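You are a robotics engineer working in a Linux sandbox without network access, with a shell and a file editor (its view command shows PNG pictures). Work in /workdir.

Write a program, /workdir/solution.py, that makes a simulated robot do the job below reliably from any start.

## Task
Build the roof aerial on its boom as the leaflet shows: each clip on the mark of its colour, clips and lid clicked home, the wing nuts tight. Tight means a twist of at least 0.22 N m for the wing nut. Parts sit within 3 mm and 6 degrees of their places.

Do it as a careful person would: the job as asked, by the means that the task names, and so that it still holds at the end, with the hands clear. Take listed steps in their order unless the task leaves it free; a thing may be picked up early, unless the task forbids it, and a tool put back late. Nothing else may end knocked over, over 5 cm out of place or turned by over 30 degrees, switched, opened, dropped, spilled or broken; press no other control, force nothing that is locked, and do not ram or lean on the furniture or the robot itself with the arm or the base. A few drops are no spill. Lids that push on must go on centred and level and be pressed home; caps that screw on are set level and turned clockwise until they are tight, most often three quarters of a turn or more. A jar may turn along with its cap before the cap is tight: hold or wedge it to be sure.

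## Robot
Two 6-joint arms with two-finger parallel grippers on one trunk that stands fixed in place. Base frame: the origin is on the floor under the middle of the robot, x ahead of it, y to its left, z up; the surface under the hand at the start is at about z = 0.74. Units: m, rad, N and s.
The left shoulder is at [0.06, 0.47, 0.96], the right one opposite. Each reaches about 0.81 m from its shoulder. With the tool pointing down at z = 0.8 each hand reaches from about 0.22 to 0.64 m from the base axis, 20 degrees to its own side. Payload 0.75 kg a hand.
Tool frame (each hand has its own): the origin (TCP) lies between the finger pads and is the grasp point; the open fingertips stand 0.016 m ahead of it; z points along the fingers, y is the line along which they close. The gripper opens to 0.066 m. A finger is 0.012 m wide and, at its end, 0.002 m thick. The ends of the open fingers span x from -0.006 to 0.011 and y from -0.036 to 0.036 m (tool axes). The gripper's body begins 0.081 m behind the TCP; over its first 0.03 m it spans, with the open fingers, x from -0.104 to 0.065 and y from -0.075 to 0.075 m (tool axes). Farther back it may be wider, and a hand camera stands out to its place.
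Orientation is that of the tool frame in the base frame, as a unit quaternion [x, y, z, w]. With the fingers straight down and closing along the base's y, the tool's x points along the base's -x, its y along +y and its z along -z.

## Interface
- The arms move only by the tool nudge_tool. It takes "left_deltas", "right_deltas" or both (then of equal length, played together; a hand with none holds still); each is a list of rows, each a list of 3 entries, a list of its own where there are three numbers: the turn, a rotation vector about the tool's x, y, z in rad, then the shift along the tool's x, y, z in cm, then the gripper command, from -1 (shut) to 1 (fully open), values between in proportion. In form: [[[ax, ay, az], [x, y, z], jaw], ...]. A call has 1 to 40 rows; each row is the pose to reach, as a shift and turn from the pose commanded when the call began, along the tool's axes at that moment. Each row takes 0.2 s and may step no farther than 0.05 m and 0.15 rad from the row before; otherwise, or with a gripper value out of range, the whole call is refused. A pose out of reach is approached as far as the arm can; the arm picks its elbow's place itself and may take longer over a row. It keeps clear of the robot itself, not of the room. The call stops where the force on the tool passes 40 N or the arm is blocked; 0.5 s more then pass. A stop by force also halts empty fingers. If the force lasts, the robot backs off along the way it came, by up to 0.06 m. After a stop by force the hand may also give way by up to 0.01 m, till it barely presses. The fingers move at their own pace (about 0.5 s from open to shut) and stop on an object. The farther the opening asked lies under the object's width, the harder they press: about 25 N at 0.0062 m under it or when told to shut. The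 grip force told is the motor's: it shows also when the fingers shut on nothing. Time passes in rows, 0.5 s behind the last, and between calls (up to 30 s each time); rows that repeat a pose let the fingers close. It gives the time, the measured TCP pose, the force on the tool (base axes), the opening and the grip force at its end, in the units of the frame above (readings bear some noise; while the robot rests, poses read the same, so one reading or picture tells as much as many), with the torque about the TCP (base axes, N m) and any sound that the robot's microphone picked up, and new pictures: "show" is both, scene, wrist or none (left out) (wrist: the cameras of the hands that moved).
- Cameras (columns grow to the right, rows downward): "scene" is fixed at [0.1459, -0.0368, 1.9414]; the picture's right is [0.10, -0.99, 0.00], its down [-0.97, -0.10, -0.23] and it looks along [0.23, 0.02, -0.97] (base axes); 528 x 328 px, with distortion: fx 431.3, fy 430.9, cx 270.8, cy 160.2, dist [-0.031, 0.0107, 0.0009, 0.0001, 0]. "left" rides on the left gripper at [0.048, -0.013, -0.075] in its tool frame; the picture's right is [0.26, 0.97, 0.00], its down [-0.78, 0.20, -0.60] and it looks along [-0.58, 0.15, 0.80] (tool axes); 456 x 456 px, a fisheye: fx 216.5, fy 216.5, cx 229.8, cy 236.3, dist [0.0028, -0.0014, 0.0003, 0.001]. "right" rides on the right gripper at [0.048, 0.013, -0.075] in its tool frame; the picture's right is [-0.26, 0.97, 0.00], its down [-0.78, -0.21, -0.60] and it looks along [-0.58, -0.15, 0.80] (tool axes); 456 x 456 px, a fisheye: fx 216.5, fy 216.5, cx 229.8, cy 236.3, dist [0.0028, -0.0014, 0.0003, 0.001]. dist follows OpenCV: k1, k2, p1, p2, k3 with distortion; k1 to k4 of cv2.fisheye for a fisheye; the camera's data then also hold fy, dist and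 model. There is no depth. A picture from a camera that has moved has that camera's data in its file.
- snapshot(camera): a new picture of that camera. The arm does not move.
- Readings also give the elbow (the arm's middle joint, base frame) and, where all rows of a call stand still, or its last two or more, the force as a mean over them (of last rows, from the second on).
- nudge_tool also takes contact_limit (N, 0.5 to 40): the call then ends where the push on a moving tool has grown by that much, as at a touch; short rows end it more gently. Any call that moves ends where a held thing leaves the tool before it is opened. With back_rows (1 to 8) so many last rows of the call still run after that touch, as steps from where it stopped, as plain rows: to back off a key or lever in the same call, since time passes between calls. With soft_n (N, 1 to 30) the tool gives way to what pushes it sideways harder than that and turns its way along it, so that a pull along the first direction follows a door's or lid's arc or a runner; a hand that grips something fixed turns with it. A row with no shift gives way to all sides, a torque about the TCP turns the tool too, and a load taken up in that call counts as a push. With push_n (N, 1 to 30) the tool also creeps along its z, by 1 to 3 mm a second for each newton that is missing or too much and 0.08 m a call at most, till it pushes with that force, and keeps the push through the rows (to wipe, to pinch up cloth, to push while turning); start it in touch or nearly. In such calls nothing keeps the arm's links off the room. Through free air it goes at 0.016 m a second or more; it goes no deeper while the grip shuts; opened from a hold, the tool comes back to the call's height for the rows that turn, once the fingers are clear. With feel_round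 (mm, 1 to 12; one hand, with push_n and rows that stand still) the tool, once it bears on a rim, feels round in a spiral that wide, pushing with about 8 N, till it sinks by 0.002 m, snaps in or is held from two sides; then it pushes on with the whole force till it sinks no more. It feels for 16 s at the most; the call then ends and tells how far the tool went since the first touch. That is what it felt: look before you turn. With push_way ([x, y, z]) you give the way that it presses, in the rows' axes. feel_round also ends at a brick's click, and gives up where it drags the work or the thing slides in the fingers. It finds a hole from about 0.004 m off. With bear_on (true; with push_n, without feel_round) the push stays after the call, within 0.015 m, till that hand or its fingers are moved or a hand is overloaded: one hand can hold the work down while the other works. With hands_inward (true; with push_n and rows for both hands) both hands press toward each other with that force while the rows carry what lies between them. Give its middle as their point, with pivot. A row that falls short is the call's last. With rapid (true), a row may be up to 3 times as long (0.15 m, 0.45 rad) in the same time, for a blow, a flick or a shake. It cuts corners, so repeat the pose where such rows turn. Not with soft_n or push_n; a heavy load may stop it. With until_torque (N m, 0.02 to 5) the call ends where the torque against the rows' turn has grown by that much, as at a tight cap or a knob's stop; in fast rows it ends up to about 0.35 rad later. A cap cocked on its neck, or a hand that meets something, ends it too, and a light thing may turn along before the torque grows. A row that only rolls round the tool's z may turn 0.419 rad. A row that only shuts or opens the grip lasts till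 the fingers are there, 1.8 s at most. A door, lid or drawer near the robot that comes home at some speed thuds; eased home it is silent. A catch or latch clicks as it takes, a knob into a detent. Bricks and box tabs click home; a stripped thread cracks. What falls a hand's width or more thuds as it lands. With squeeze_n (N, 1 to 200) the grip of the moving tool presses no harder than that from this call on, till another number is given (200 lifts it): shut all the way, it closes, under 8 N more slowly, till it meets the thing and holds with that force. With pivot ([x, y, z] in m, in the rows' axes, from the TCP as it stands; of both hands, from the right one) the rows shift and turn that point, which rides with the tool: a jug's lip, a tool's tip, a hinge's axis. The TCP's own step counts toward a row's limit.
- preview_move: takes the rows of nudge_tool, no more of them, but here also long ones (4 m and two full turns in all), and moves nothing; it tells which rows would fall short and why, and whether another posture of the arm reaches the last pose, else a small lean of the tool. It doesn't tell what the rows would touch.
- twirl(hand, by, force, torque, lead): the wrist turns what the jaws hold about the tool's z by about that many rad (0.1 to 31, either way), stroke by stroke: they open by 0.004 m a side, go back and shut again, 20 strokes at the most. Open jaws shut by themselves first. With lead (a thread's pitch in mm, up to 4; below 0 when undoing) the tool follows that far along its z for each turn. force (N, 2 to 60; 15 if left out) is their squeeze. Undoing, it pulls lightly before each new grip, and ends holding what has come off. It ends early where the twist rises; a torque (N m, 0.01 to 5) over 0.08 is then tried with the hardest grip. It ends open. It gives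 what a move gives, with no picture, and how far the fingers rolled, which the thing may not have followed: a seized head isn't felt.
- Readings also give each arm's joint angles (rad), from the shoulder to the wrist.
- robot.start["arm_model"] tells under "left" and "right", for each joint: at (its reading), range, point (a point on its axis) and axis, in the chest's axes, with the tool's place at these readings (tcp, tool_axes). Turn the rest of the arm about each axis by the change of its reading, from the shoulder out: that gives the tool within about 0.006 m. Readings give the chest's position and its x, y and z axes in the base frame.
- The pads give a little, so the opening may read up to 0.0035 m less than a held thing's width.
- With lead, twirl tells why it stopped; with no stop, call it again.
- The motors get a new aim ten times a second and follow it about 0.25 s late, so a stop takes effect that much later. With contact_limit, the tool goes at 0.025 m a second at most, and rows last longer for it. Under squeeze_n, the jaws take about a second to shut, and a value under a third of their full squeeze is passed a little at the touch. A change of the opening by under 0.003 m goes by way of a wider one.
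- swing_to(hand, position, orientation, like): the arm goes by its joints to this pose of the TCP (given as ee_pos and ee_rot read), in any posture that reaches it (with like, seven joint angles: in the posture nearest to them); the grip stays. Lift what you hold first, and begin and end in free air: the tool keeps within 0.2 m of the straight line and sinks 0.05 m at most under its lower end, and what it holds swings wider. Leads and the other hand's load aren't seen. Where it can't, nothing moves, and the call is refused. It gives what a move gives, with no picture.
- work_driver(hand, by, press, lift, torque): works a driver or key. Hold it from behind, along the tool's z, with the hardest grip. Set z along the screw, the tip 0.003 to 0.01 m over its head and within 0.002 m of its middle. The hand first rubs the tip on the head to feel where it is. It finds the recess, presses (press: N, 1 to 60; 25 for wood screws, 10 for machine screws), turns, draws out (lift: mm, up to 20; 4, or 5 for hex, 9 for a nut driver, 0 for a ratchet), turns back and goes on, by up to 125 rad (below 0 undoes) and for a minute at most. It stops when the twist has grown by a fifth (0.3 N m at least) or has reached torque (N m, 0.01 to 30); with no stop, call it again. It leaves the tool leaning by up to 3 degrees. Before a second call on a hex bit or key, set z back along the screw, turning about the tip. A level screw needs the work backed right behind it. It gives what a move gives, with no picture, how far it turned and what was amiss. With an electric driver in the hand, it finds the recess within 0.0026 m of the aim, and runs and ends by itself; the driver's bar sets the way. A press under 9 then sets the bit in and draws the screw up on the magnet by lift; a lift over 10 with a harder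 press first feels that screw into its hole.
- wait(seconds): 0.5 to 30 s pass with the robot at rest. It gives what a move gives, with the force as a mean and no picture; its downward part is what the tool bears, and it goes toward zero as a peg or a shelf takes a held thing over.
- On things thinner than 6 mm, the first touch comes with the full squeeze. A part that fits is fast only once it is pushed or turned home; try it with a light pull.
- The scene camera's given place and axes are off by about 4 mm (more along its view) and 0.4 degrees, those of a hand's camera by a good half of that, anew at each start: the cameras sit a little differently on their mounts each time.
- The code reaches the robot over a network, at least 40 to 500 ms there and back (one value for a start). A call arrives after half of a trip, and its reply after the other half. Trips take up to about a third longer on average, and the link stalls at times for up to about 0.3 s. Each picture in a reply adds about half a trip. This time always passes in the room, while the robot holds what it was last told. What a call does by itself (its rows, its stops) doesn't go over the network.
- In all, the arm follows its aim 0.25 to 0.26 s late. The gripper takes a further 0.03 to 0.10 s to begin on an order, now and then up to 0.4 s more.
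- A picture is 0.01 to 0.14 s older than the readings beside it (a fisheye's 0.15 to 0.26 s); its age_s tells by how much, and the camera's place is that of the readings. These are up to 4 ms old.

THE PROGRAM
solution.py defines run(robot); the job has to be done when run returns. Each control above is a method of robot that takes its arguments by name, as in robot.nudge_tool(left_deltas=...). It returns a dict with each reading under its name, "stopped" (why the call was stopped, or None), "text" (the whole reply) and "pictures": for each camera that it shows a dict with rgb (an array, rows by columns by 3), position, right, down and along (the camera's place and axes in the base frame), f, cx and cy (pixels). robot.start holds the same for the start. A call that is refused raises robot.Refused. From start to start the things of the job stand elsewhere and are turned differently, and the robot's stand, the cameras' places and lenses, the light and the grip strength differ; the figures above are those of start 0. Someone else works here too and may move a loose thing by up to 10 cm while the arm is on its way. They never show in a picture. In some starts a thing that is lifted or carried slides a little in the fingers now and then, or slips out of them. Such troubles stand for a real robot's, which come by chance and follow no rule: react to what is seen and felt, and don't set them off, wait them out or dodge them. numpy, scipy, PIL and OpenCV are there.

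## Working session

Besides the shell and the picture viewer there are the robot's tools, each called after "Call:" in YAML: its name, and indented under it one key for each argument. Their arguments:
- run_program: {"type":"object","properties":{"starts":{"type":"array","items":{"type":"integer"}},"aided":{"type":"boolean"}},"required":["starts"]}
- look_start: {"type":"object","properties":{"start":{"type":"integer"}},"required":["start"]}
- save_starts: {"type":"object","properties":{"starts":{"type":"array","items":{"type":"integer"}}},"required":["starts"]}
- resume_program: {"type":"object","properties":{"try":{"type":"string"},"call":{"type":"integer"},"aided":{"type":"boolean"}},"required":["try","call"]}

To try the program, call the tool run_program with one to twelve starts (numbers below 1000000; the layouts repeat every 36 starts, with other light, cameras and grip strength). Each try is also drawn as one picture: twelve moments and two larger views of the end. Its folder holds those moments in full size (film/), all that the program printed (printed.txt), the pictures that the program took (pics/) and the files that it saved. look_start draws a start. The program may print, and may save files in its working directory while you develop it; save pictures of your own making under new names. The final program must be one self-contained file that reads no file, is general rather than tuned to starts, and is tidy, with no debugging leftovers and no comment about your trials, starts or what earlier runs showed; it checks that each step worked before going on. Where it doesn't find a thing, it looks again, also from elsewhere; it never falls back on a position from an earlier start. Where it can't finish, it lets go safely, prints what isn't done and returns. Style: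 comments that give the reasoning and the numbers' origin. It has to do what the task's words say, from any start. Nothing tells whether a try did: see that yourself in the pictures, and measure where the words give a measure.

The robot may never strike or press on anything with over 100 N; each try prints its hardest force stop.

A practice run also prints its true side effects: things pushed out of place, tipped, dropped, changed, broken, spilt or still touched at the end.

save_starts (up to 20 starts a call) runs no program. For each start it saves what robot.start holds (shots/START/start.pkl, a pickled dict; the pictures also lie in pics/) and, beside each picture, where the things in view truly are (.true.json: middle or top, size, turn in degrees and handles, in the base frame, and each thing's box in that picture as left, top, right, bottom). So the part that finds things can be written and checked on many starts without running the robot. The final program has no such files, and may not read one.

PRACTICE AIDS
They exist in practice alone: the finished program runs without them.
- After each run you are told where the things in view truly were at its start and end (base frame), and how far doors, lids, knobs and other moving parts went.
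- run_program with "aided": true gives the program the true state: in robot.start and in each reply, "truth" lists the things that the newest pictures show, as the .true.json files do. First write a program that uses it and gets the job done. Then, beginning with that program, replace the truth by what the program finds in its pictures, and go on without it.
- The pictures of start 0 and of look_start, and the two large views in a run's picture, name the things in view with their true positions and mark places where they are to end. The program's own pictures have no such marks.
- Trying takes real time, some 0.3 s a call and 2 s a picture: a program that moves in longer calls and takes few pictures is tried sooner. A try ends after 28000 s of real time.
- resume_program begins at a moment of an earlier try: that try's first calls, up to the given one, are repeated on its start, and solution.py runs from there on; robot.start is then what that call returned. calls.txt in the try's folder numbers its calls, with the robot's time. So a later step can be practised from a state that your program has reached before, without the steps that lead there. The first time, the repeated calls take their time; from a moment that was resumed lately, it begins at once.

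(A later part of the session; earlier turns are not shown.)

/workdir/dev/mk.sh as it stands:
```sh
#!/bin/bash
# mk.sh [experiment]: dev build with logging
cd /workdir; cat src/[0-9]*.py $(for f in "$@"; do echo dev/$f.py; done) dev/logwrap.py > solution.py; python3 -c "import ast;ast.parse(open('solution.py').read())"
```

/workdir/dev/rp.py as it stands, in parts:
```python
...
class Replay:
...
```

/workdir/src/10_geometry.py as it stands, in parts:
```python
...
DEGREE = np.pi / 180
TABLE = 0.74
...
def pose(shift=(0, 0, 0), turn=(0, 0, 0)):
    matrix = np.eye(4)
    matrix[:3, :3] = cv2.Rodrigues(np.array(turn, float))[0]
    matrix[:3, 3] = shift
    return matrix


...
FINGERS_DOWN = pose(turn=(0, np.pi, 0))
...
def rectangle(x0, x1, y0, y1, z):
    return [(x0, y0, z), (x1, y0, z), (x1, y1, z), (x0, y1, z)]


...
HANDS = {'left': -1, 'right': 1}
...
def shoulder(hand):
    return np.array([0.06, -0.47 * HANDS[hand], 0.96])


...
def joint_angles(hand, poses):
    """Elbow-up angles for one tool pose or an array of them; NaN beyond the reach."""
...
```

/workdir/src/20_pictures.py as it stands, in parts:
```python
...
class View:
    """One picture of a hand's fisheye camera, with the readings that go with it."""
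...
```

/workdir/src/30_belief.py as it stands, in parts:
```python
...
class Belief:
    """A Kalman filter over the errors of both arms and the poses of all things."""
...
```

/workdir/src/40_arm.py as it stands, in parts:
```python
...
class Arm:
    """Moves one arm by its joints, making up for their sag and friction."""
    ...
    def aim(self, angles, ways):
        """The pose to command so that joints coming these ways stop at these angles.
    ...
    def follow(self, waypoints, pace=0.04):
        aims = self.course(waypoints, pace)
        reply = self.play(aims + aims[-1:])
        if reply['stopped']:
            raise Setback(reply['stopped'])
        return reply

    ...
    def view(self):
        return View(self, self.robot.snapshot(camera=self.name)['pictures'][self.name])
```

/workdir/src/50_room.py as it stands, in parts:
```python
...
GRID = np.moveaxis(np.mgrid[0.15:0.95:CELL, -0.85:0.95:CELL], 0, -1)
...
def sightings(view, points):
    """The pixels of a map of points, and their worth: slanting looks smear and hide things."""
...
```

Call:
resume_program:
  try: "013_start0"
  call: 118
  aided: true

```text
start 0: the program ran to its end; ended at 342 s after 73 calls; force stops 0; side effects: ae nut2 is still touched; picture: runs/018_start0/film.png
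truly, at the start (base frame, m): flat reflector middle [0.34, 0.206, 0.75], turned -15.0 degrees; mast saddle middle [0.536, 0.501, 0.748], turned -5.0 degrees; mast strap middle [0.4, 0.517, 0.747], turned -169.0 degrees; red director middle [0.552, -0.362, 0.753], turned -3.0 degrees; orange director middle [0.327, -0.193, 0.753], turned -11.0 degrees; yellow director middle [0.658, -0.227, 0.753], turned 104.0 degrees; green director middle [0.557, -0.101, 0.753], turned -151.0 degrees; blue director middle [0.675, -0.367, 0.753], turned 54.0 degrees; purple director middle [0.397, -0.181, 0.753], turned 178.0 degrees; white director middle [0.452, -0.434, 0.753], turned 122.0 degrees; folded dipole middle [0.525, 0.422, 0.758], turned -84.0 degrees; dipole lid middle [0.568, 0.16, 0.752], turned -131.0 degrees; wing nut middle [0.425, 0.25, 0.751], turned 122.0 degrees; wing nut middle [0.709, 0.36, 0.751], turned -36.0 degrees; wing nut middle [0.607, 0.555, 0.751], turned 47.0 degrees; aerial boom middle [0.485, 0.06, 0.792], turned -90.0 degrees
truly, at the end (base frame, m): flat reflector middle [0.485, 0.182, 0.787], turned 90.0 degrees; mast saddle middle [0.486, 0.282, 0.796], turned -90.0 degrees; mast strap middle [0.486, 0.282, 0.811], turned 90.0 degrees; red director middle [0.552, -0.362, 0.753], turned -3.0 degrees; orange director middle [0.327, -0.193, 0.753], turned -11.0 degrees; yellow director middle [0.658, -0.227, 0.753], turned 104.0 degrees; green director middle [0.557, -0.101, 0.753], turned -151.0 degrees; blue director middle [0.675, -0.367, 0.753], turned 54.0 degrees; purple director middle [0.397, -0.181, 0.753], turned 178.0 degrees; white director middle [0.452, -0.434, 0.753], turned 122.0 degrees; folded dipole middle [0.525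, 0.422, 0.758], turned -84.0 degrees; dipole lid middle [0.568, 0.16, 0.752], turned -131.0 degrees; wing nut middle [0.425, 0.25, 0.751], turned 122.0 degrees; wing nut middle [0.709, 0.36, 0.751], turned -36.0 degrees; wing nut middle [0.485, 0.324, 0.818], turned 9.0 degrees; aerial boom middle [0.485, 0.06, 0.793], turned -90.0 degrees
[0.311, 0.496, 0.0, 1.634, 0.049, 1.012, -2.531]
[0.4885, 0.3235, 0.8327]

stroke 3.4 0.0139 [0.06, 0.05, 0.01]
t 7.4 went 3.131 [0.03, 0.19, 0.04] [-2.9, 1.4, 3.6] 0.013 None None (0.819, 128.0)

stroke 3.5 0.013 [0.02, -0.02, 0.04]
t 7.3 went 3.129 [-0.06, 0.22, 0.04] [-1.8, 1.9, 2.5] 0.013 None None (0.819, -49.0)

stroke 3.6 0.0132 [0.01, 0.16, 0.04]
t 7.4 went 3.124 [-0.06, 0.22, 0.03] [-1.6, 2.4, 2.7] 0.0132 None None (0.818, 130.0)

stroke 3.4 0.0132 [-0.08, -0.12, -0.01]
t 5.5 went 1.000 [0.03, -0.05, -0.09] [-3.0, 0.9, 1.5] 0.013 stopped in row 6 (left hand): the torque grew by the amount asked; the commanded pose is now the measured one None (0.818, 73.0)
clock: 317.3
left_ee_pos: [0.4851, 0.3236, 0.8272]
left_ee_rot: [-0.436, 0.9, -0.015, -0.017]
left_contact_force: [-3.0, 0.9, 1.5]
left_torque: [0.03, -0.05, -0.09]
left_grip_width: 0.013
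left_finger_force: 25.4
left_joint angles: [0.311, 0.515, 0.0, 1.637, 0.054, 0.993, 1.183]
left_elbow: [0.2499, 
31 [0.03, 0.11, 0.23]  (0.818, 72.0) 0.0132 None
37 [0.04, 0.06, 0.31]  (0.818, 71.0) 0.0132 None
39 [0.01, -0.03, 0.35]  (0.818, 68.0) 0.0132 None
41 [0.07, 0.07, 0.39]  (0.818, 66.0) 0.0134 None
42 [0.05, -0.02, 0.38]  (0.818, 63.0) 0.0134 None
44 [0.08, -0.02, 0.47]  (0.818, 60.0) 0.0137 None
49 [0.06, -0.01, 0.54]  (0.818, 57.0) 0.0137 None
56 [0.09, 0.01, 0.53]  (0.818, 55.0) 0.0139 None
57 [0.14, 0.0, 0.55]  (0.818, 52.0) 0.0139 None
58 [0.19, -0.04, 0.63]  (0.818, 48.0) 0.0139 None
63 [0.18, -0.03, 0.67]  (0.818, 45.0) 0.0139 None
43 [0.1, 0.06, 0.42]  (0.818, 43.0) 0.0144 None
42 [0.13, 0.04, 0.42]  (0.818, 42.0) 0.0149 None
67 [0.02, 0.07, 0.76]  (0.818, 42.0) 0.0149 None
70 [0.06, 0.06, 0.75]  (0.818, 39.0) 0.0149 None
70 [0.08, 0.01, 0.85]  (0.818, 36.0) 0.0151 None
67 [0.12, -0.02, 0.91]  (0.818, 33.0) 0.0151 None
75 [-0.13, -0.13, 0.99]  (0.818, 30.0) 0.0154 None
79 [-0.1, -0.06, 0.97]  (0.818, 27.0) 0.0154 None
89 [-0.13, -0.08, 1.06]  (0.818, 24.0) 0.0156 None
80 [0.03, 0.0, 1.03]  (0.818, 21.0) 0.0156 None
88 [-0.06, -0.1, 1.15]  (0.818, 18.0) 0.0156 None
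98 [-0.18, -0.01, 1.17]  (0.818, 15.0) 0.0156 None
98 [-0.11, -0.18, 1.2]  (0.818, 12.0) 0.0158 None
101 [-0.15, -0.16, 1.3]  (0.818, 9.0) 0.0158 None
calls 74 pics 30 cpu 0
```

```bash
cd /workdir
dev/mk.sh x1; cat > dev/t4.py <<'EOF'
from rp import *
robot=Replay('009_start2');belief=Belief();arms={h:Arm(robot,h,belief) for h in HANDS}
def cover(P):
    W=[]
    for h,x,y,z,tilt,yaw in P:
        a=arms[h];a.angles=joint_angles(h,pose((x,y,z),(0,0,yaw))@pose(turn=(0,-tilt*DEGREE,0))@FINGERS_DOWN);a.opening=.066
        assert a.angles[2]>.6,(h,x,y,a.angles)
        W.append(sightings(View(a,robot.start['pictures'][h]),np.insert(GRID,2,TABLE+.015,-1))[1])
    W=np.sort(W,0)**(1/12);return np.hstack([np.clip((w[::-1,::-1]-.5)*510,0,255) for w in (W[-1],W[-2])])
L={'left':(.6,.44,.28,.12),'right':(-.46,-.3,-.14)}
A=[(h,x,y,.96,t,y-shoulder(h)[1]) for h in L for y in L[h] for x,t in((.36,0),(.52,15))]
B=[(h,x,y,.96,t,k*(y-shoulder(h)[1])) for h in L for y in L[h] for x,t,k in((.36,0,0),(.52,15,1))]
L2={'left':(.55,.39,.23,.07),'right':(-.41,-.25,-.09)}
C=[(h,.36,y,.96,0,0) for h in L for y in L2[h]]+[(h,.52,y,.96,12,.5*(y-shoulder(h)[1])) for h in L for y in L[h]]
I=[cover(p) for p in (A,B,C)]
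for im in I:
    for o in (0,900): cv2.rectangle(im,(o+int((.95-.7)*500),int((.95-.78)*500)),(o+int((.95+.56)*500),int((.95-.26)*500)),0)
cv2.imwrite('/workdir/tmp/a.png',cv2.resize(np.vstack(I),None,fx=.7,fy=.7,interpolation=cv2.INTER_AREA))
EOF
cd dev && python3 t4.py
```

```text
[ WARN:0@1.771] global loadsave.cpp:1063 imwrite_ Unsupported depth image for selected encoder is fallbacked to CV_8U.
```

View /workdir/tmp/a.png

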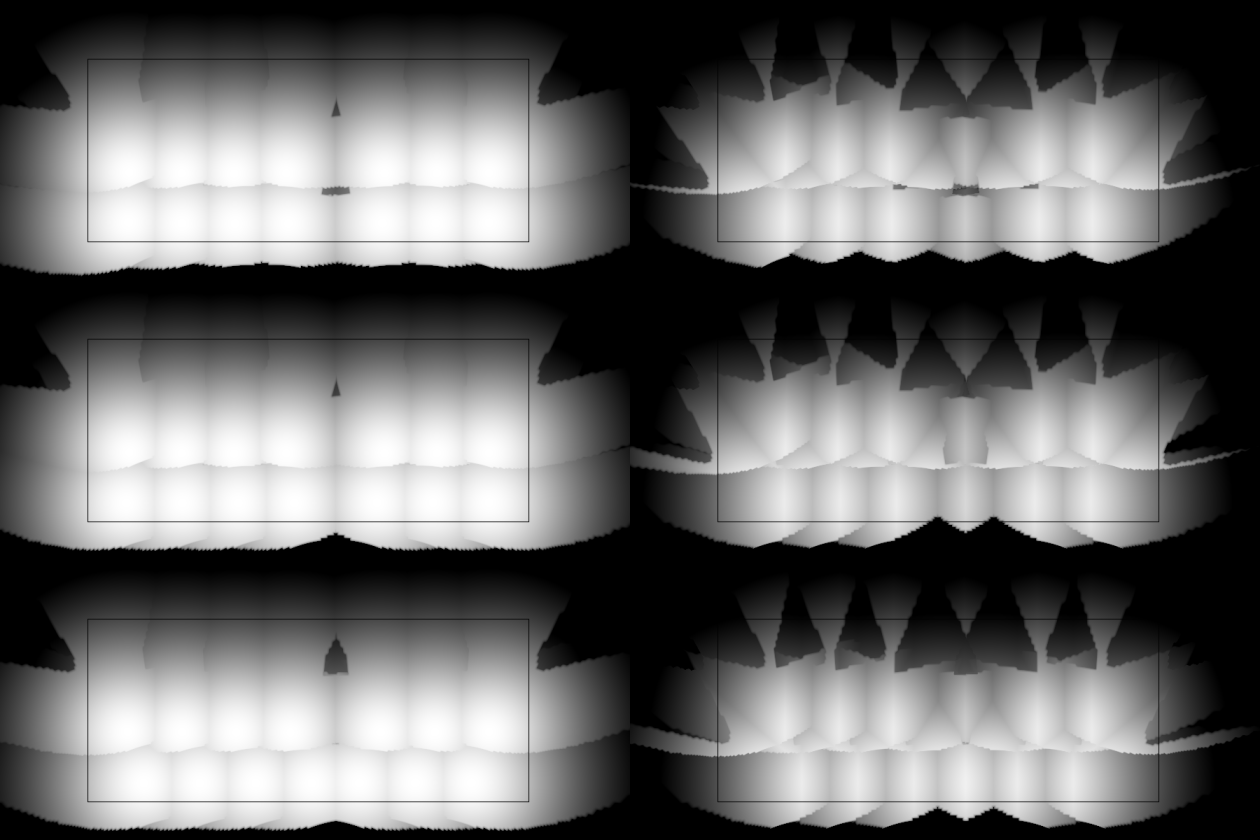

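```bash
cd /workdir && cat > dev/x1.py <<'EOF'
def survey_poses(hand):
    lanes = (0.6, 0.44, 0.28, 0.12) if hand == 'left' else (-0.44, -0.28, -0.12)
    for y in lanes: yield pose((0.36, y, 0.96)) @ FINGERS_DOWN
    for y in lanes[::-1]: yield pose((0.53, y, 0.96), (0, 0, y - shoulder(hand)[1])) @ pose(turn=(0, -20 * DEGREE, 0)) @ FINGERS_DOWN

def run(robot):
    belief = Belief(); arms = [Arm(robot, h, belief) for h in HANDS]
    park = lambda a: a.follow([joint_angles(a.name, pose((0.28, -0.44 * HANDS[a.name], 1.0)) @ FINGERS_DOWN)])
    for a in arms: park(a)
    robot.snapshot(camera='scene')
    for a in arms:
        for p in survey_poses(a.name):
            q = joint_angles(a.name, p); a.follow([q]); a.view()
        if a is arms[0]: park(a)
EOF
dev/mk.sh x1; python3 -c "
import pickle,numpy as np
S=[pickle.load(open(f'shots/{s}/start.pkl','rb')) for s in range(36)]
for k in ('left_ee_pos','right_ee_pos','chest position'): a=np.array([s[k] for s in S]);print(k,a.min(0),a.max(0))
"
```

```text
left_ee_pos [0.2619 0.016  0.9709] [0.3849 0.6465 1.1129]
right_ee_pos [ 0.265  -0.3563  0.9842] [ 0.457  -0.0967  1.1141]
chest position [-2.000e-04 -2.000e-04  9.598e-01] [2.000e-04 3.000e-04 9.602e-01]
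```

Call:
run_program:
  starts: [36,37,38,39,40,41,42,43,44,45,46,47]
  aided: true

```text
start 36: the program ran to its end; ended at 41 s after 32 calls; force stops 0; side effects: none; picture: runs/019_start36/film.png
truly, at the start (base frame, m): flat reflector middle [0.34, 0.206, 0.75], turned -15.0 degrees; mast saddle middle [0.536, 0.501, 0.748], turned -5.0 degrees; mast strap middle [0.4, 0.517, 0.747], turned -169.0 degrees; red director middle [0.552, -0.362, 0.753], turned -3.0 degrees; orange director middle [0.327, -0.193, 0.753], turned -11.0 degrees; yellow director middle [0.658, -0.227, 0.753], turned 104.0 degrees; green director middle [0.557, -0.101, 0.753], turned -151.0 degrees; blue director middle [0.675, -0.367, 0.753], turned 54.0 degrees; purple director middle [0.397, -0.181, 0.753], turned 178.0 degrees; white director middle [0.452, -0.434, 0.753], turned 122.0 degrees; folded dipole middle [0.525, 0.422, 0.758], turned -84.0 degrees; dipole lid middle [0.568, 0.16, 0.752], turned -131.0 degrees; wing nut middle [0.425, 0.25, 0.751], turned 122.0 degrees; wing nut middle [0.709, 0.36, 0.751], turned -36.0 degrees; wing nut middle [0.607, 0.555, 0.751], turned 47.0 degrees; aerial boom middle [0.485, 0.06, 0.792], turned -90.0 degrees
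truly, at the end (base frame, m): flat reflector middle [0.34, 0.206, 0.75], turned -15.0 degrees; mast saddle middle [0.536, 0.501, 0.748], turned -5.0 degrees; mast strap middle [0.4, 0.517, 0.747], turned -169.0 degrees; red director middle [0.552, -0.362, 0.753], turned -3.0 degrees; orange director middle [0.327, -0.193, 0.753], turned -11.0 degrees; yellow director middle [0.658, -0.227, 0.753], turned 104.0 degrees; green director middle [0.557, -0.101, 0.753], turned -151.0 degrees; blue director middle [0.675, -0.367, 0.753], turned 54.0 degrees; purple director middle [0.397, -0.181, 0.753], turned 178.0 degrees; white director middle [0.452, -0.434, 0.753], turned 122.0 degrees; folded dipole middle [0.525, 0.422, 0.758], turned -84.0 degrees; wing nut middle [0.425, 0.25, 0.751], turned 122.0 degrees; wing nut middle [0.709, 0.36, 0.751], turned -36.0 degrees; wing nut middle [0.607, 0.555, 0.751], turned 47.0 degrees; address label middle [0.449, 0.695, 0.815], turned -90.0 degrees; label feeder middle [0.486, 0.695, 0.777], turned -90.0 degrees
calls 33 pics 18 cpu 0

start 37: the program ran to its end; ended at 39 s after 32 calls; force stops 0; side effects: none; picture: runs/019_start37/film.png
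truly, at the start (base frame, m): flat reflector middle [0.489, 0.35, 0.75], turned -91.0 degrees; mast saddle middle [0.319, 0.524, 0.748], turned -170.0 degrees; mast strap middle [0.509, 0.528, 0.747], turned 153.0 degrees; red director middle [0.321, -0.177, 0.753], turned 15.0 degrees; orange director middle [0.276, -0.395, 0.753], turned 1.0 degrees; yellow director middle [0.538, -0.373, 0.753], turned 2.0 degrees; green director middle [0.385, -0.446, 0.753], turned 3.0 degrees; blue director middle [0.68, -0.167, 0.753], turned -84.0 degrees; purple director middle [0.461, -0.386, 0.753], turned -145.0 degrees; white director middle [0.666, -0.302, 0.753], turned -98.0 degrees; folded dipole middle [0.43, 0.416, 0.758], turned -89.0 degrees; dipole lid middle [0.528, -0.047, 0.752], turned -88.0 degrees; wing nut middle [0.303, 0.21, 0.751], turned 53.0 degrees; wing nut middle [0.515, 0.176, 0.751], turned 77.0 degrees; wing nut middle [0.318, 0.017, 0.751], turned -108.0 degrees; aerial boom middle [0.435, 0.01, 0.792], turned -90.0 degrees
truly, at the end (base frame, m): flat reflector middle [0.489, 0.35, 0.75], turned -91.0 degrees; mast saddle middle [0.319, 0.524, 0.748], turned -170.0 degrees; mast strap middle [0.509, 0.528, 0.747], turned 153.0 degrees; red director middle [0.321, -0.177, 0.753], turned 15.0 degrees; orange director middle [0.276, -0.395, 0.753], turned 1.0 degrees; yellow director middle [0.538, -0.373, 0.753], turned 2.0 degrees; green director middle [0.385, -0.446, 0.753], turned 3.0 degrees; blue director middle [0.68, -0.167, 0.753], turned -84.0 degrees; purple director middle [0.461, -0.386, 0.753], turned -145.0 degrees; white director middle [0.666, -0.302, 0.753], turned -98.0 degrees; folded dipole middle [0.43, 0.416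, 0.758], turned -89.0 degrees; dipole lid middle [0.528, -0.047, 0.752], turned -88.0 degrees; wing nut middle [0.303, 0.21, 0.751], turned 53.0 degrees; wing nut middle [0.515, 0.176, 0.751], turned 77.0 degrees; wing nut middle [0.318, 0.017, 0.751], turned -108.0 degrees; address label middle [0.399, 0.645, 0.815], turned -90.0 degrees
calls 33 pics 18 cpu 0

start 38: the program ran to its end; ended at 41 s after 32 calls; force stops 0; side effects: none; picture: runs/019_start38/film.png
truly, at the start (base frame, m): flat reflector middle [0.597, 0.276, 0.75], turned -180.0 degrees; mast saddle middle [0.551, 0.605, 0.748], turned -94.0 degrees; mast strap middle [0.719, 0.379, 0.747], turned 160.0 degrees; red director middle [0.532, -0.306, 0.753], turned -3.0 degrees; orange director middle [0.379, -0.264, 0.753], turned -176.0 degrees; yellow director middle [0.733, -0.315, 0.753], turned 171.0 degrees; green director middle [0.431, -0.309, 0.753], turned -4.0 degrees; blue director middle [0.613, -0.005, 0.753], turned 94.0 degrees; purple director middle [0.489, -0.255, 0.753], turned 3.0 degrees; white director middle [0.628, -0.331, 0.753], turned 24.0 degrees; folded dipole middle [0.451, 0.357, 0.758], turned -19.0 degrees; dipole lid middle [0.658, 0.116, 0.752], turned -18.0 degrees; wing nut middle [0.463, 0.053, 0.751], turned -119.0 degrees; wing nut middle [0.458, 0.203, 0.751], turned 136.0 degrees; wing nut middle [0.552, 0.454, 0.751], turned 84.0 degrees; aerial boom middle [0.535, 0.11, 0.792], turned -90.0 degrees
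truly, at the end (base frame, m): flat reflector middle [0.597, 0.276, 0.75], turned -180.0 degrees; mast saddle middle [0.551, 0.605, 0.748], turned -94.0 degrees; mast strap middle [0.719, 0.379, 0.747], turned 160.0 degrees; red director middle [0.532, -0.306, 0.753], turned -3.0 degrees; orange director middle [0.379, -0.264, 0.753], turned -176.0 degrees; yellow director middle [0.733, -0.315, 0.753], turned 171.0 degrees; green director middle [0.431, -0.309, 0.753], turned -4.0 degrees; blue director middle [0.613, -0.005, 0.753], turned 94.0 degrees; purple director middle [0.489, -0.255, 0.753], turned 3.0 degrees; white director middle [0.628, -0.331, 0.753], turned 24.0 degrees; folded dipole middle [0.451, 0.357, 0.758], turned -19.0 degrees; dipole lid middle [0.658, 0.116, 0.752], turned -18.0 degrees; wing nut middle [0.552, 0.454, 0.751], turned 84.0 degrees; address label middle [0.499, 0.745, 0.815], turned -90.0 degrees
calls 33 pics 18 cpu 0

start 39: the program ran to its end; ended at 41 s after 32 calls; force stops 0; side effects: none; picture: runs/019_start39/film.png
truly, at the start (base frame, m): flat reflector middle [0.404, 0.351, 0.75], turned -93.0 degrees; mast saddle middle [0.323, 0.249, 0.748], turned 91.0 degrees; mast strap middle [0.573, 0.51, 0.747], turned -106.0 degrees; red director middle [0.423, -0.435, 0.753], turned 26.0 degrees; orange director middle [0.515, -0.531, 0.753], turned 170.0 degrees; yellow director middle [0.659, -0.421, 0.753], turned -142.0 degrees; green director middle [0.317, -0.363, 0.753], turned 7.0 degrees; blue director middle [0.509, -0.144, 0.753], turned 61.0 degrees; purple director middle [0.665, -0.253, 0.753], turned 75.0 degrees; white director middle [0.368, -0.203, 0.753], turned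 -34.0 degrees; folded dipole middle [0.394, 0.413, 0.758], turned -92.0 degrees; dipole lid middle [0.536, 0.261, 0.752], turned 27.0 degrees; wing nut middle [0.534, 0.023, 0.751], turned -118.0 degrees; wing nut middle [0.383, 0.244, 0.751], turned 171.0 degrees; wing nut middle [0.475, 0.137, 0.751], turned -120.0 degrees; aerial boom middle [0.435, 0.01, 0.792], turned -90.0 degrees
truly, at the end (base frame, m): flat reflector middle [0.404, 0.351, 0.75], turned -93.0 degrees; mast saddle middle [0.323, 0.249, 0.748], turned 91.0 degrees; mast strap middle [0.573, 0.51, 0.747], turned -106.0 degrees; red director middle [0.423, -0.435, 0.753], turned 26.0 degrees; orange director middle [0.515, -0.531, 0.753], turned 170.0 degrees; yellow director middle [0.659, -0.421, 0.753], turned -142.0 degrees; green director middle [0.317, -0.363, 0.753], turned 7.0 degrees; blue director middle [0.509, -0.144, 0.753], turned 61.0 degrees; purple director middle [0.665, -0.253, 0.753], turned 75.0 degrees; white director middle [0.368, -0.203, 0.753], turned -34.0 degrees; folded dipole middle [0.394, 0.413, 0.758], turned -92.0 degrees; dipole lid middle [0.536, 0.261, 0.752], turned 27.0 degrees; wing nut middle [0.534, 0.023, 0.751], turned -118.0 degrees; wing nut middle [0.383, 0.244, 0.751], turned 171.0 degrees; wing nut middle [0.475, 0.137, 0.751], turned -120.0 degrees; address label middle [0.399, 0.645, 0.815], turned -90.0 degrees
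calls 33 pics 18 cpu 0

start 40: the program ran to its end; ended at 40 s after 32 calls; force stops 0; side effects: none; picture: runs/019_start40/film.png
truly, at the start (base frame, m): flat reflector middle [0.473, 0.365, 0.75], turned -91.0 degrees; mast saddle middle [0.363, 0.18, 0.748], turned 70.0 degrees; mast strap middle [0.55, 0.515, 0.747], turned -16.0 degrees; red director middle [0.466, -0.484, 0.753], turned 8.0 degrees; orange director middle [0.316, -0.358, 0.753], turned -14.0 degrees; yellow director middle [0.555, -0.165, 0.753], turned 11.0 degrees; green director middle [0.41, -0.357, 0.753], turned 5.0 degrees; blue director middle [0.695, -0.312, 0.753], turned 29.0 degrees; purple director middle [0.378, -0.114, 0.753], turned -101.0 degrees; white director middle [0.588, -0.539, 0.753], turned -25.0 degrees; folded dipole middle [0.476, 0.417, 0.758], turned -90.0 degrees; dipole lid middle [0.591, -0.002, 0.752], turned -29.0 degrees; wing nut middle [0.444, 0.217, 0.751], turned 63.0 degrees; wing nut middle [0.386, 0.039, 0.751], turned 21.0 degrees; wing nut middle [0.641, 0.539, 0.751], turned 23.0 degrees; aerial boom middle [0.485, 0.01, 0.792], turned -90.0 degrees
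truly, at the end (base frame, m): flat reflector middle [0.473, 0.365, 0.75], turned -91.0 degrees; mast saddle middle [0.363, 0.18, 0.748], turned 70.0 degrees; mast strap middle [0.55, 0.515, 0.747], turned -16.0 degrees; red director middle [0.466, -0.484, 0.753], turned 8.0 degrees; orange director middle [0.316, -0.358, 0.753], turned -14.0 degrees; yellow director middle [0.555, -0.165, 0.753], turned 11.0 degrees; green director middle [0.41, -0.357, 0.753], turned 5.0 degrees; blue director middle [0.695, -0.312, 0.753], turned 29.0 degrees; purple director middle [0.378, -0.114, 0.753], turned -101.0 degrees; white director middle [0.588, -0.539, 0.753], turned -25.0 degrees; folded dipole middle [0.476, 0.417, 0.758], turned -90.0 degrees; dipole lid middle [0.591, -0.002, 0.752], turned -29.0 degrees; wing nut middle [0.444, 0.217, 0.751], turned 63.0 degrees; wing nut middle [0.386, 0.039, 0.751], turned 21.0 degrees; wing nut middle [0.641, 0.539, 0.751], turned 23.0 degrees; address label middle [0.449, 0.645, 0.815], turned -90.0 degrees
calls 33 pics 18 cpu 0

start 41: the program ran to its end; ended at 41 s after 32 calls; force stops 0; side effects: none; picture: runs/019_start41/film.png
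truly, at the start (base frame, m): flat reflector middle [0.461, 0.388, 0.75], turned -88.0 degrees; mast saddle middle [0.306, 0.563, 0.748], turned -99.0 degrees; mast strap middle [0.393, 0.554, 0.747], turned -105.0 degrees; red director middle [0.436, -0.351, 0.753], turned -8.0 degrees; orange director middle [0.377, -0.154, 0.753], turned -26.0 degrees; yellow director middle [0.667, -0.177, 0.753], turned 90.0 degrees; green director middle [0.32, -0.364, 0.753], turned -122.0 degrees; blue director middle [0.618, -0.364, 0.753], turned -61.0 degrees; purple director middle [0.288, -0.201, 0.753], turned -8.0 degrees; white director middle [0.506, -0.409, 0.753], turned 4.0 degrees; folded dipole middle [0.429, 0.448, 0.758], turned -89.0 degrees; dipole lid middle [0.53, 0.162, 0.752], turned -154.0 degrees; wing nut middle [0.275, 0.014, 0.751], turned 67.0 degrees; wing nut middle [0.533, 0.281, 0.751], turned 85.0 degrees; wing nut middle [0.345, 0.133, 0.751], turned -124.0 degrees; aerial boom middle [0.435, 0.06, 0.792], turned -90.0 degrees
truly, at the end (base frame, m): flat reflector middle [0.461, 0.388, 0.75], turned -88.0 degrees; mast saddle middle [0.306, 0.563, 0.748], turned -99.0 degrees; mast strap middle [0.393, 0.554, 0.747], turned -105.0 degrees; red director middle [0.436, -0.351, 0.753], turned -8.0 degrees; orange director middle [0.377, -0.154, 0.753], turned -26.0 degrees; yellow director middle [0.667, -0.177, 0.753], turned 90.0 degrees; green director middle [0.32, -0.364, 0.753], turned -122.0 degrees; blue director middle [0.618, -0.364, 0.753], turned -61.0 degrees; purple director middle [0.288, -0.201, 0.753], turned -8.0 degrees; white director middle [0.506, -0.409, 0.753], turned 4.0 degrees; folded dipole middle [0.429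, 0.448, 0.758], turned -89.0 degrees; wing nut middle [0.533, 0.281, 0.751], turned 85.0 degrees; wing nut middle [0.345, 0.133, 0.751], turned -124.0 degrees; address label middle [0.399, 0.695, 0.815], turned -90.0 degrees; label feeder middle [0.436, 0.695, 0.777], turned -90.0 degrees
calls 33 pics 18 cpu 0

start 42: the program ran to its end; ended at 48 s after 32 calls; force stops 0; side effects: none; picture: runs/019_start42/film.png
truly, at the start (base frame, m): flat reflector middle [0.481, 0.405, 0.75], turned -88.0 degrees; mast saddle middle [0.603, 0.281, 0.748], turned -86.0 degrees; mast strap middle [0.396, 0.648, 0.747], turned 92.0 degrees; red director middle [0.594, -0.091, 0.753], turned -152.0 degrees; orange director middle [0.373, -0.134, 0.753], turned -156.0 degrees; yellow director middle [0.528, -0.434, 0.753], turned 2.0 degrees; green director middle [0.382, -0.358, 0.753], turned 23.0 degrees; blue director middle [0.6, -0.307, 0.753], turned 105.0 degrees; purple director middle [0.477, -0.35, 0.753], turned 7.0 degrees; white director middle [0.646, -0.249, 0.753], turned -87.0 degrees; folded dipole middle [0.497, 0.494, 0.758], turned -98.0 degrees; dipole lid middle [0.578, 0.048, 0.752], turned 153.0 degrees; wing nut middle [0.321, 0.086, 0.751], turned 71.0 degrees; wing nut middle [0.404, 0.273, 0.751], turned 142.0 degrees; wing nut middle [0.48, 0.581, 0.751], turned 0.0 degrees; aerial boom middle [0.485, 0.06, 0.792], turned -90.0 degrees
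truly, at the end (base frame, m): flat reflector middle [0.481, 0.405, 0.75], turned -88.0 degrees; mast saddle middle [0.603, 0.281, 0.748], turned -86.0 degrees; mast strap middle [0.396, 0.648, 0.747], turned 92.0 degrees; red director middle [0.594, -0.091, 0.753], turned -152.0 degrees; orange director middle [0.373, -0.134, 0.753], turned -156.0 degrees; yellow director middle [0.528, -0.434, 0.753], turned 2.0 degrees; green director middle [0.382, -0.358, 0.753], turned 23.0 degrees; blue director middle [0.6, -0.307, 0.753], turned 105.0 degrees; purple director middle [0.477, -0.35, 0.753], turned 7.0 degrees; white director middle [0.646, -0.249, 0.753], turned -87.0 degrees; folded dipole middle [0.497, 0.494, 0.758], turned -98.0 degrees; dipole lid middle [0.578, 0.048, 0.752], turned 153.0 degrees; wing nut middle [0.321, 0.086, 0.751], turned 71.0 degrees; wing nut middle [0.404, 0.273, 0.751], turned 142.0 degrees; wing nut middle [0.48, 0.581, 0.751], turned 0.0 degrees; address label middle [0.449, 0.695, 0.815], turned -90.0 degrees
calls 33 pics 18 cpu 0

start 43: the program ran to its end; ended at 45 s after 32 calls; force stops 0; side effects: none; picture: runs/019_start43/film.png
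truly, at the start (base frame, m): flat reflector middle [0.51, 0.298, 0.75], turned -90.0 degrees; mast saddle middle [0.441, 0.431, 0.748], turned 155.0 degrees; mast strap middle [0.612, 0.465, 0.747], turned 71.0 degrees; red director middle [0.391, -0.239, 0.753], turned 17.0 degrees; orange director middle [0.297, -0.444, 0.753], turned 178.0 degrees; yellow director middle [0.586, -0.462, 0.753], turned -5.0 degrees; green director middle [0.7, -0.483, 0.753], turned 126.0 degrees; blue director middle [0.454, -0.44, 0.753], turned 168.0 degrees; purple director middle [0.544, -0.251, 0.753], turned 16.0 degrees; white director middle [0.362, -0.457, 0.753], turned 172.0 degrees; folded dipole middle [0.479, 0.353, 0.758], turned -92.0 degrees; dipole lid middle [0.36, -0.022, 0.752], turned 129.0 degrees; wing nut middle [0.557, 0.204, 0.751], turned -166.0 degrees; wing nut middle [0.392, -0.089, 0.751], turned -62.0 degrees; wing nut middle [0.381, 0.045, 0.751], turned -173.0 degrees; aerial boom middle [0.485, -0.04, 0.792], turned -90.0 degrees
truly, at the end (base frame, m): flat reflector middle [0.51, 0.298, 0.75], turned -90.0 degrees; mast saddle middle [0.441, 0.431, 0.748], turned 155.0 degrees; mast strap middle [0.612, 0.465, 0.747], turned 71.0 degrees; red director middle [0.391, -0.239, 0.753], turned 17.0 degrees; orange director middle [0.297, -0.444, 0.753], turned 178.0 degrees; yellow director middle [0.586, -0.462, 0.753], turned -5.0 degrees; green director middle [0.7, -0.483, 0.753], turned 126.0 degrees; blue director middle [0.454, -0.44, 0.753], turned 168.0 degrees; purple director middle [0.544, -0.251, 0.753], turned 16.0 degrees; white director middle [0.362, -0.457, 0.753], turned 172.0 degrees; folded dipole middle [0.479,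 0.353, 0.758], turned -92.0 degrees; dipole lid middle [0.36, -0.022, 0.752], turned 129.0 degrees; wing nut middle [0.557, 0.204, 0.751], turned -166.0 degrees; wing nut middle [0.392, -0.089, 0.751], turned -62.0 degrees; wing nut middle [0.381, 0.045, 0.751], turned -173.0 degrees; address label middle [0.449, 0.595, 0.815], turned -90.0 degrees
calls 33 pics 18 cpu 0

start 44: the program ran to its end; ended at 41 s after 32 calls; force stops 0; side effects: none; picture: runs/019_start44/film.png
truly, at the start (base frame, m): flat reflector middle [0.498, 0.289, 0.75], turned -85.0 degrees; mast saddle middle [0.423, 0.125, 0.748], turned -94.0 degrees; mast strap middle [0.555, 0.456, 0.747], turned 64.0 degrees; red director middle [0.526, -0.368, 0.753], turned -85.0 degrees; orange director middle [0.379, -0.177, 0.753], turned -34.0 degrees; yellow director middle [0.571, -0.451, 0.753], turned 166.0 degrees; green director middle [0.712, -0.365, 0.753], turned -39.0 degrees; blue director middle [0.587, -0.201, 0.753], turned 67.0 degrees; purple director middle [0.298, -0.284, 0.753], turned 0.0 degrees; white director middle [0.401, -0.437, 0.753], turned -157.0 degrees; folded dipole middle [0.504, 0.352, 0.758], turned -91.0 degrees; dipole lid middle [0.399, -0.034, 0.752], turned 40.0 degrees; wing nut middle [0.354, 0.141, 0.751], turned 104.0 degrees; wing nut middle [0.361, 0.058, 0.751], turned 49.0 degrees; wing nut middle [0.391, 0.221, 0.751], turned -121.0 degrees; aerial boom middle [0.485, -0.04, 0.792], turned -90.0 degrees
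truly, at the end (base frame, m): flat reflector middle [0.498, 0.289, 0.75], turned -85.0 degrees; mast saddle middle [0.423, 0.125, 0.748], turned -94.0 degrees; mast strap middle [0.555, 0.456, 0.747], turned 64.0 degrees; red director middle [0.526, -0.368, 0.753], turned -85.0 degrees; orange director middle [0.379, -0.177, 0.753], turned -34.0 degrees; yellow director middle [0.571, -0.451, 0.753], turned 166.0 degrees; green director middle [0.712, -0.365, 0.753], turned -39.0 degrees; blue director middle [0.587, -0.201, 0.753], turned 67.0 degrees; purple director middle [0.298, -0.284, 0.753], turned 0.0 degrees; white director middle [0.401, -0.437, 0.753], turned -157.0 degrees; folded dipole middle [0.504, 0.352, 0.758], turned -91.0 degrees; dipole lid middle [0.399, -0.034, 0.752], turned 40.0 degrees; wing nut middle [0.354, 0.141, 0.751], turned 104.0 degrees; wing nut middle [0.361, 0.058, 0.751], turned 49.0 degrees; wing nut middle [0.391, 0.221, 0.751], turned -121.0 degrees; address label middle [0.449, 0.595, 0.815], turned -90.0 degrees
calls 33 pics 18 cpu 0

start 45: the program ran to its end; ended at 39 s after 32 calls; force stops 0; side effects: none; picture: runs/019_start45/film.png
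truly, at the start (base frame, m): flat reflector middle [0.633, 0.398, 0.75], turned -88.0 degrees; mast saddle middle [0.43, 0.562, 0.748], turned -154.0 degrees; mast strap middle [0.607, 0.549, 0.747], turned 76.0 degrees; red director middle [0.475, -0.485, 0.753], turned 121.0 degrees; orange director middle [0.345, -0.356, 0.753], turned -171.0 degrees; yellow director middle [0.724, -0.22, 0.753], turned -20.0 degrees; green director middle [0.568, -0.132, 0.753], turned -40.0 degrees; blue director middle [0.658, -0.334, 0.753], turned 176.0 degrees; purple director middle [0.356, -0.192, 0.753], turned 122.0 degrees; white director middle [0.489, -0.327, 0.753], turned 6.0 degrees; folded dipole middle [0.436, 0.461, 0.758], turned -94.0 degrees; dipole lid middle [0.374, -0.025, 0.752], turned 22.0 degrees; wing nut middle [0.332, 0.176, 0.751], turned -162.0 degrees; wing nut middle [0.56, 0.233, 0.751], turned -56.0 degrees; wing nut middle [0.424, 0.16, 0.751], turned 157.0 degrees; aerial boom middle [0.485, 0.06, 0.792], turned -90.0 degrees
truly, at the end (base frame, m): flat reflector middle [0.633, 0.398, 0.75], turned -88.0 degrees; mast saddle middle [0.43, 0.562, 0.748], turned -154.0 degrees; mast strap middle [0.607, 0.549, 0.747], turned 76.0 degrees; red director middle [0.475, -0.485, 0.753], turned 121.0 degrees; orange director middle [0.345, -0.356, 0.753], turned -171.0 degrees; yellow director middle [0.724, -0.22, 0.753], turned -20.0 degrees; green director middle [0.568, -0.132, 0.753], turned -40.0 degrees; blue director middle [0.658, -0.334, 0.753], turned 176.0 degrees; purple director middle [0.356, -0.192, 0.753], turned 122.0 degrees; white director middle [0.489, -0.327, 0.753], turned 6.0 degrees; folded dipole middle [0.436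, 0.461, 0.758], turned -94.0 degrees; dipole lid middle [0.374, -0.025, 0.752], turned 22.0 degrees; wing nut middle [0.332, 0.176, 0.751], turned -162.0 degrees; wing nut middle [0.56, 0.233, 0.751], turned -56.0 degrees; wing nut middle [0.424, 0.16, 0.751], turned 157.0 degrees; address label middle [0.449, 0.695, 0.815], turned -90.0 degrees
calls 33 pics 18 cpu 0

start 46: the program ran to its end; ended at 47 s after 32 calls; force stops 0; side effects: none; picture: runs/019_start46/film.png
truly, at the start (base frame, m): flat reflector middle [0.443, 0.34, 0.75], turned -84.0 degrees; mast saddle middle [0.346, 0.132, 0.748], turned -81.0 degrees; mast strap middle [0.513, 0.43, 0.747], turned -35.0 degrees; red director middle [0.646, -0.263, 0.753], turned 106.0 degrees; orange director middle [0.272, -0.36, 0.753], turned 8.0 degrees; yellow director middle [0.484, -0.512, 0.753], turned -180.0 degrees; green director middle [0.384, -0.107, 0.753], turned -156.0 degrees; blue director middle [0.696, -0.407, 0.753], turned -157.0 degrees; purple director middle [0.357, -0.456, 0.753], turned 172.0 degrees; white director middle [0.377, -0.323, 0.753], turned 65.0 degrees; folded dipole middle [0.316, 0.515, 0.758], turned 13.0 degrees; dipole lid middle [0.522, -0.127, 0.752], turned 142.0 degrees; wing nut middle [0.273, 0.032, 0.751], turned 71.0 degrees; wing nut middle [0.575, 0.049, 0.751], turned -123.0 degrees; wing nut middle [0.503, 0.531, 0.751], turned -1.0 degrees; aerial boom middle [0.435, 0.01, 0.792], turned -90.0 degrees
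truly, at the end (base frame, m): flat reflector middle [0.443, 0.34, 0.75], turned -84.0 degrees; mast saddle middle [0.346, 0.132, 0.748], turned -81.0 degrees; mast strap middle [0.513, 0.43, 0.747], turned -35.0 degrees; red director middle [0.646, -0.263, 0.753], turned 106.0 degrees; orange director middle [0.272, -0.36, 0.753], turned 8.0 degrees; yellow director middle [0.484, -0.512, 0.753], turned -180.0 degrees; green director middle [0.384, -0.107, 0.753], turned -156.0 degrees; blue director middle [0.696, -0.407, 0.753], turned -157.0 degrees; purple director middle [0.357, -0.456, 0.753], turned 172.0 degrees; white director middle [0.377, -0.323, 0.753], turned 65.0 degrees; folded dipole middle [0.316, 0.515, 0.758], turned 13.0 degrees; dipole lid middle [0.522, -0.127, 0.752], turned 142.0 degrees; wing nut middle [0.273, 0.032, 0.751], turned 71.0 degrees; wing nut middle [0.575, 0.049, 0.751], turned -123.0 degrees; wing nut middle [0.503, 0.531, 0.751], turned -1.0 degrees; address label middle [0.399, 0.645, 0.815], turned -90.0 degrees
calls 33 pics 18 cpu 0

start 47: the program ran to its end; ended at 41 s after 32 calls; force stops 0; side effects: none; picture: runs/019_start47/film.png
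truly, at the start (base frame, m): flat reflector middle [0.546, 0.439, 0.75], turned 90.0 degrees; mast saddle middle [0.374, 0.606, 0.748], turned 112.0 degrees; mast strap middle [0.487, 0.606, 0.747], turned 85.0 degrees; red director middle [0.574, -0.243, 0.753], turned 104.0 degrees; orange director middle [0.438, -0.084, 0.753], turned 80.0 degrees; yellow director middle [0.604, -0.085, 0.753], turned -156.0 degrees; green director middle [0.387, -0.228, 0.753], turned 3.0 degrees; blue director middle [0.745, -0.31, 0.753], turned 81.0 degrees; purple director middle [0.314, -0.242, 0.753], turned -11.0 degrees; white director middle [0.41, -0.402, 0.753], turned -142.0 degrees; folded dipole middle [0.434, 0.496, 0.758], turned -86.0 degrees; dipole lid middle [0.574, 0.154, 0.752], turned 116.0 degrees; wing nut middle [0.416, 0.22, 0.751], turned 121.0 degrees; wing nut middle [0.35, 0.364, 0.751], turned 55.0 degrees; wing nut middle [0.606, 0.375, 0.751], turned -45.0 degrees; aerial boom middle [0.485, 0.11, 0.792], turned -90.0 degrees
truly, at the end (base frame, m): flat reflector middle [0.546, 0.439, 0.75], turned 90.0 degrees; mast saddle middle [0.374, 0.606, 0.748], turned 112.0 degrees; mast strap middle [0.487, 0.606, 0.747], turned 85.0 degrees; red director middle [0.574, -0.243, 0.753], turned 104.0 degrees; orange director middle [0.438, -0.084, 0.753], turned 80.0 degrees; yellow director middle [0.604, -0.085, 0.753], turned -156.0 degrees; green director middle [0.387, -0.228, 0.753], turned 3.0 degrees; blue director middle [0.745, -0.31, 0.753], turned 81.0 degrees; purple director middle [0.314, -0.242, 0.753], turned -11.0 degrees; white director middle [0.41, -0.402, 0.753], turned -142.0 degrees; folded dipole middle [0.434, 0.496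, 0.758], turned -86.0 degrees; wing nut middle [0.35, 0.364, 0.751], turned 55.0 degrees; wing nut middle [0.606, 0.375, 0.751], turned -45.0 degrees; address label middle [0.449, 0.745, 0.815], turned -90.0 degrees; label feeder middle [0.486, 0.745, 0.777], turned -90.0 degrees; aerial boom middle [0.485, 0.11, 0.792], turned -90.0 degrees
truly, parts that move: brown mailer right inner wall turns from 90 (shut) to 0 (open) degrees: 0 at the start, 0 to 0 on the way, 0 at the end
calls 33 pics 18 cpu 0
```

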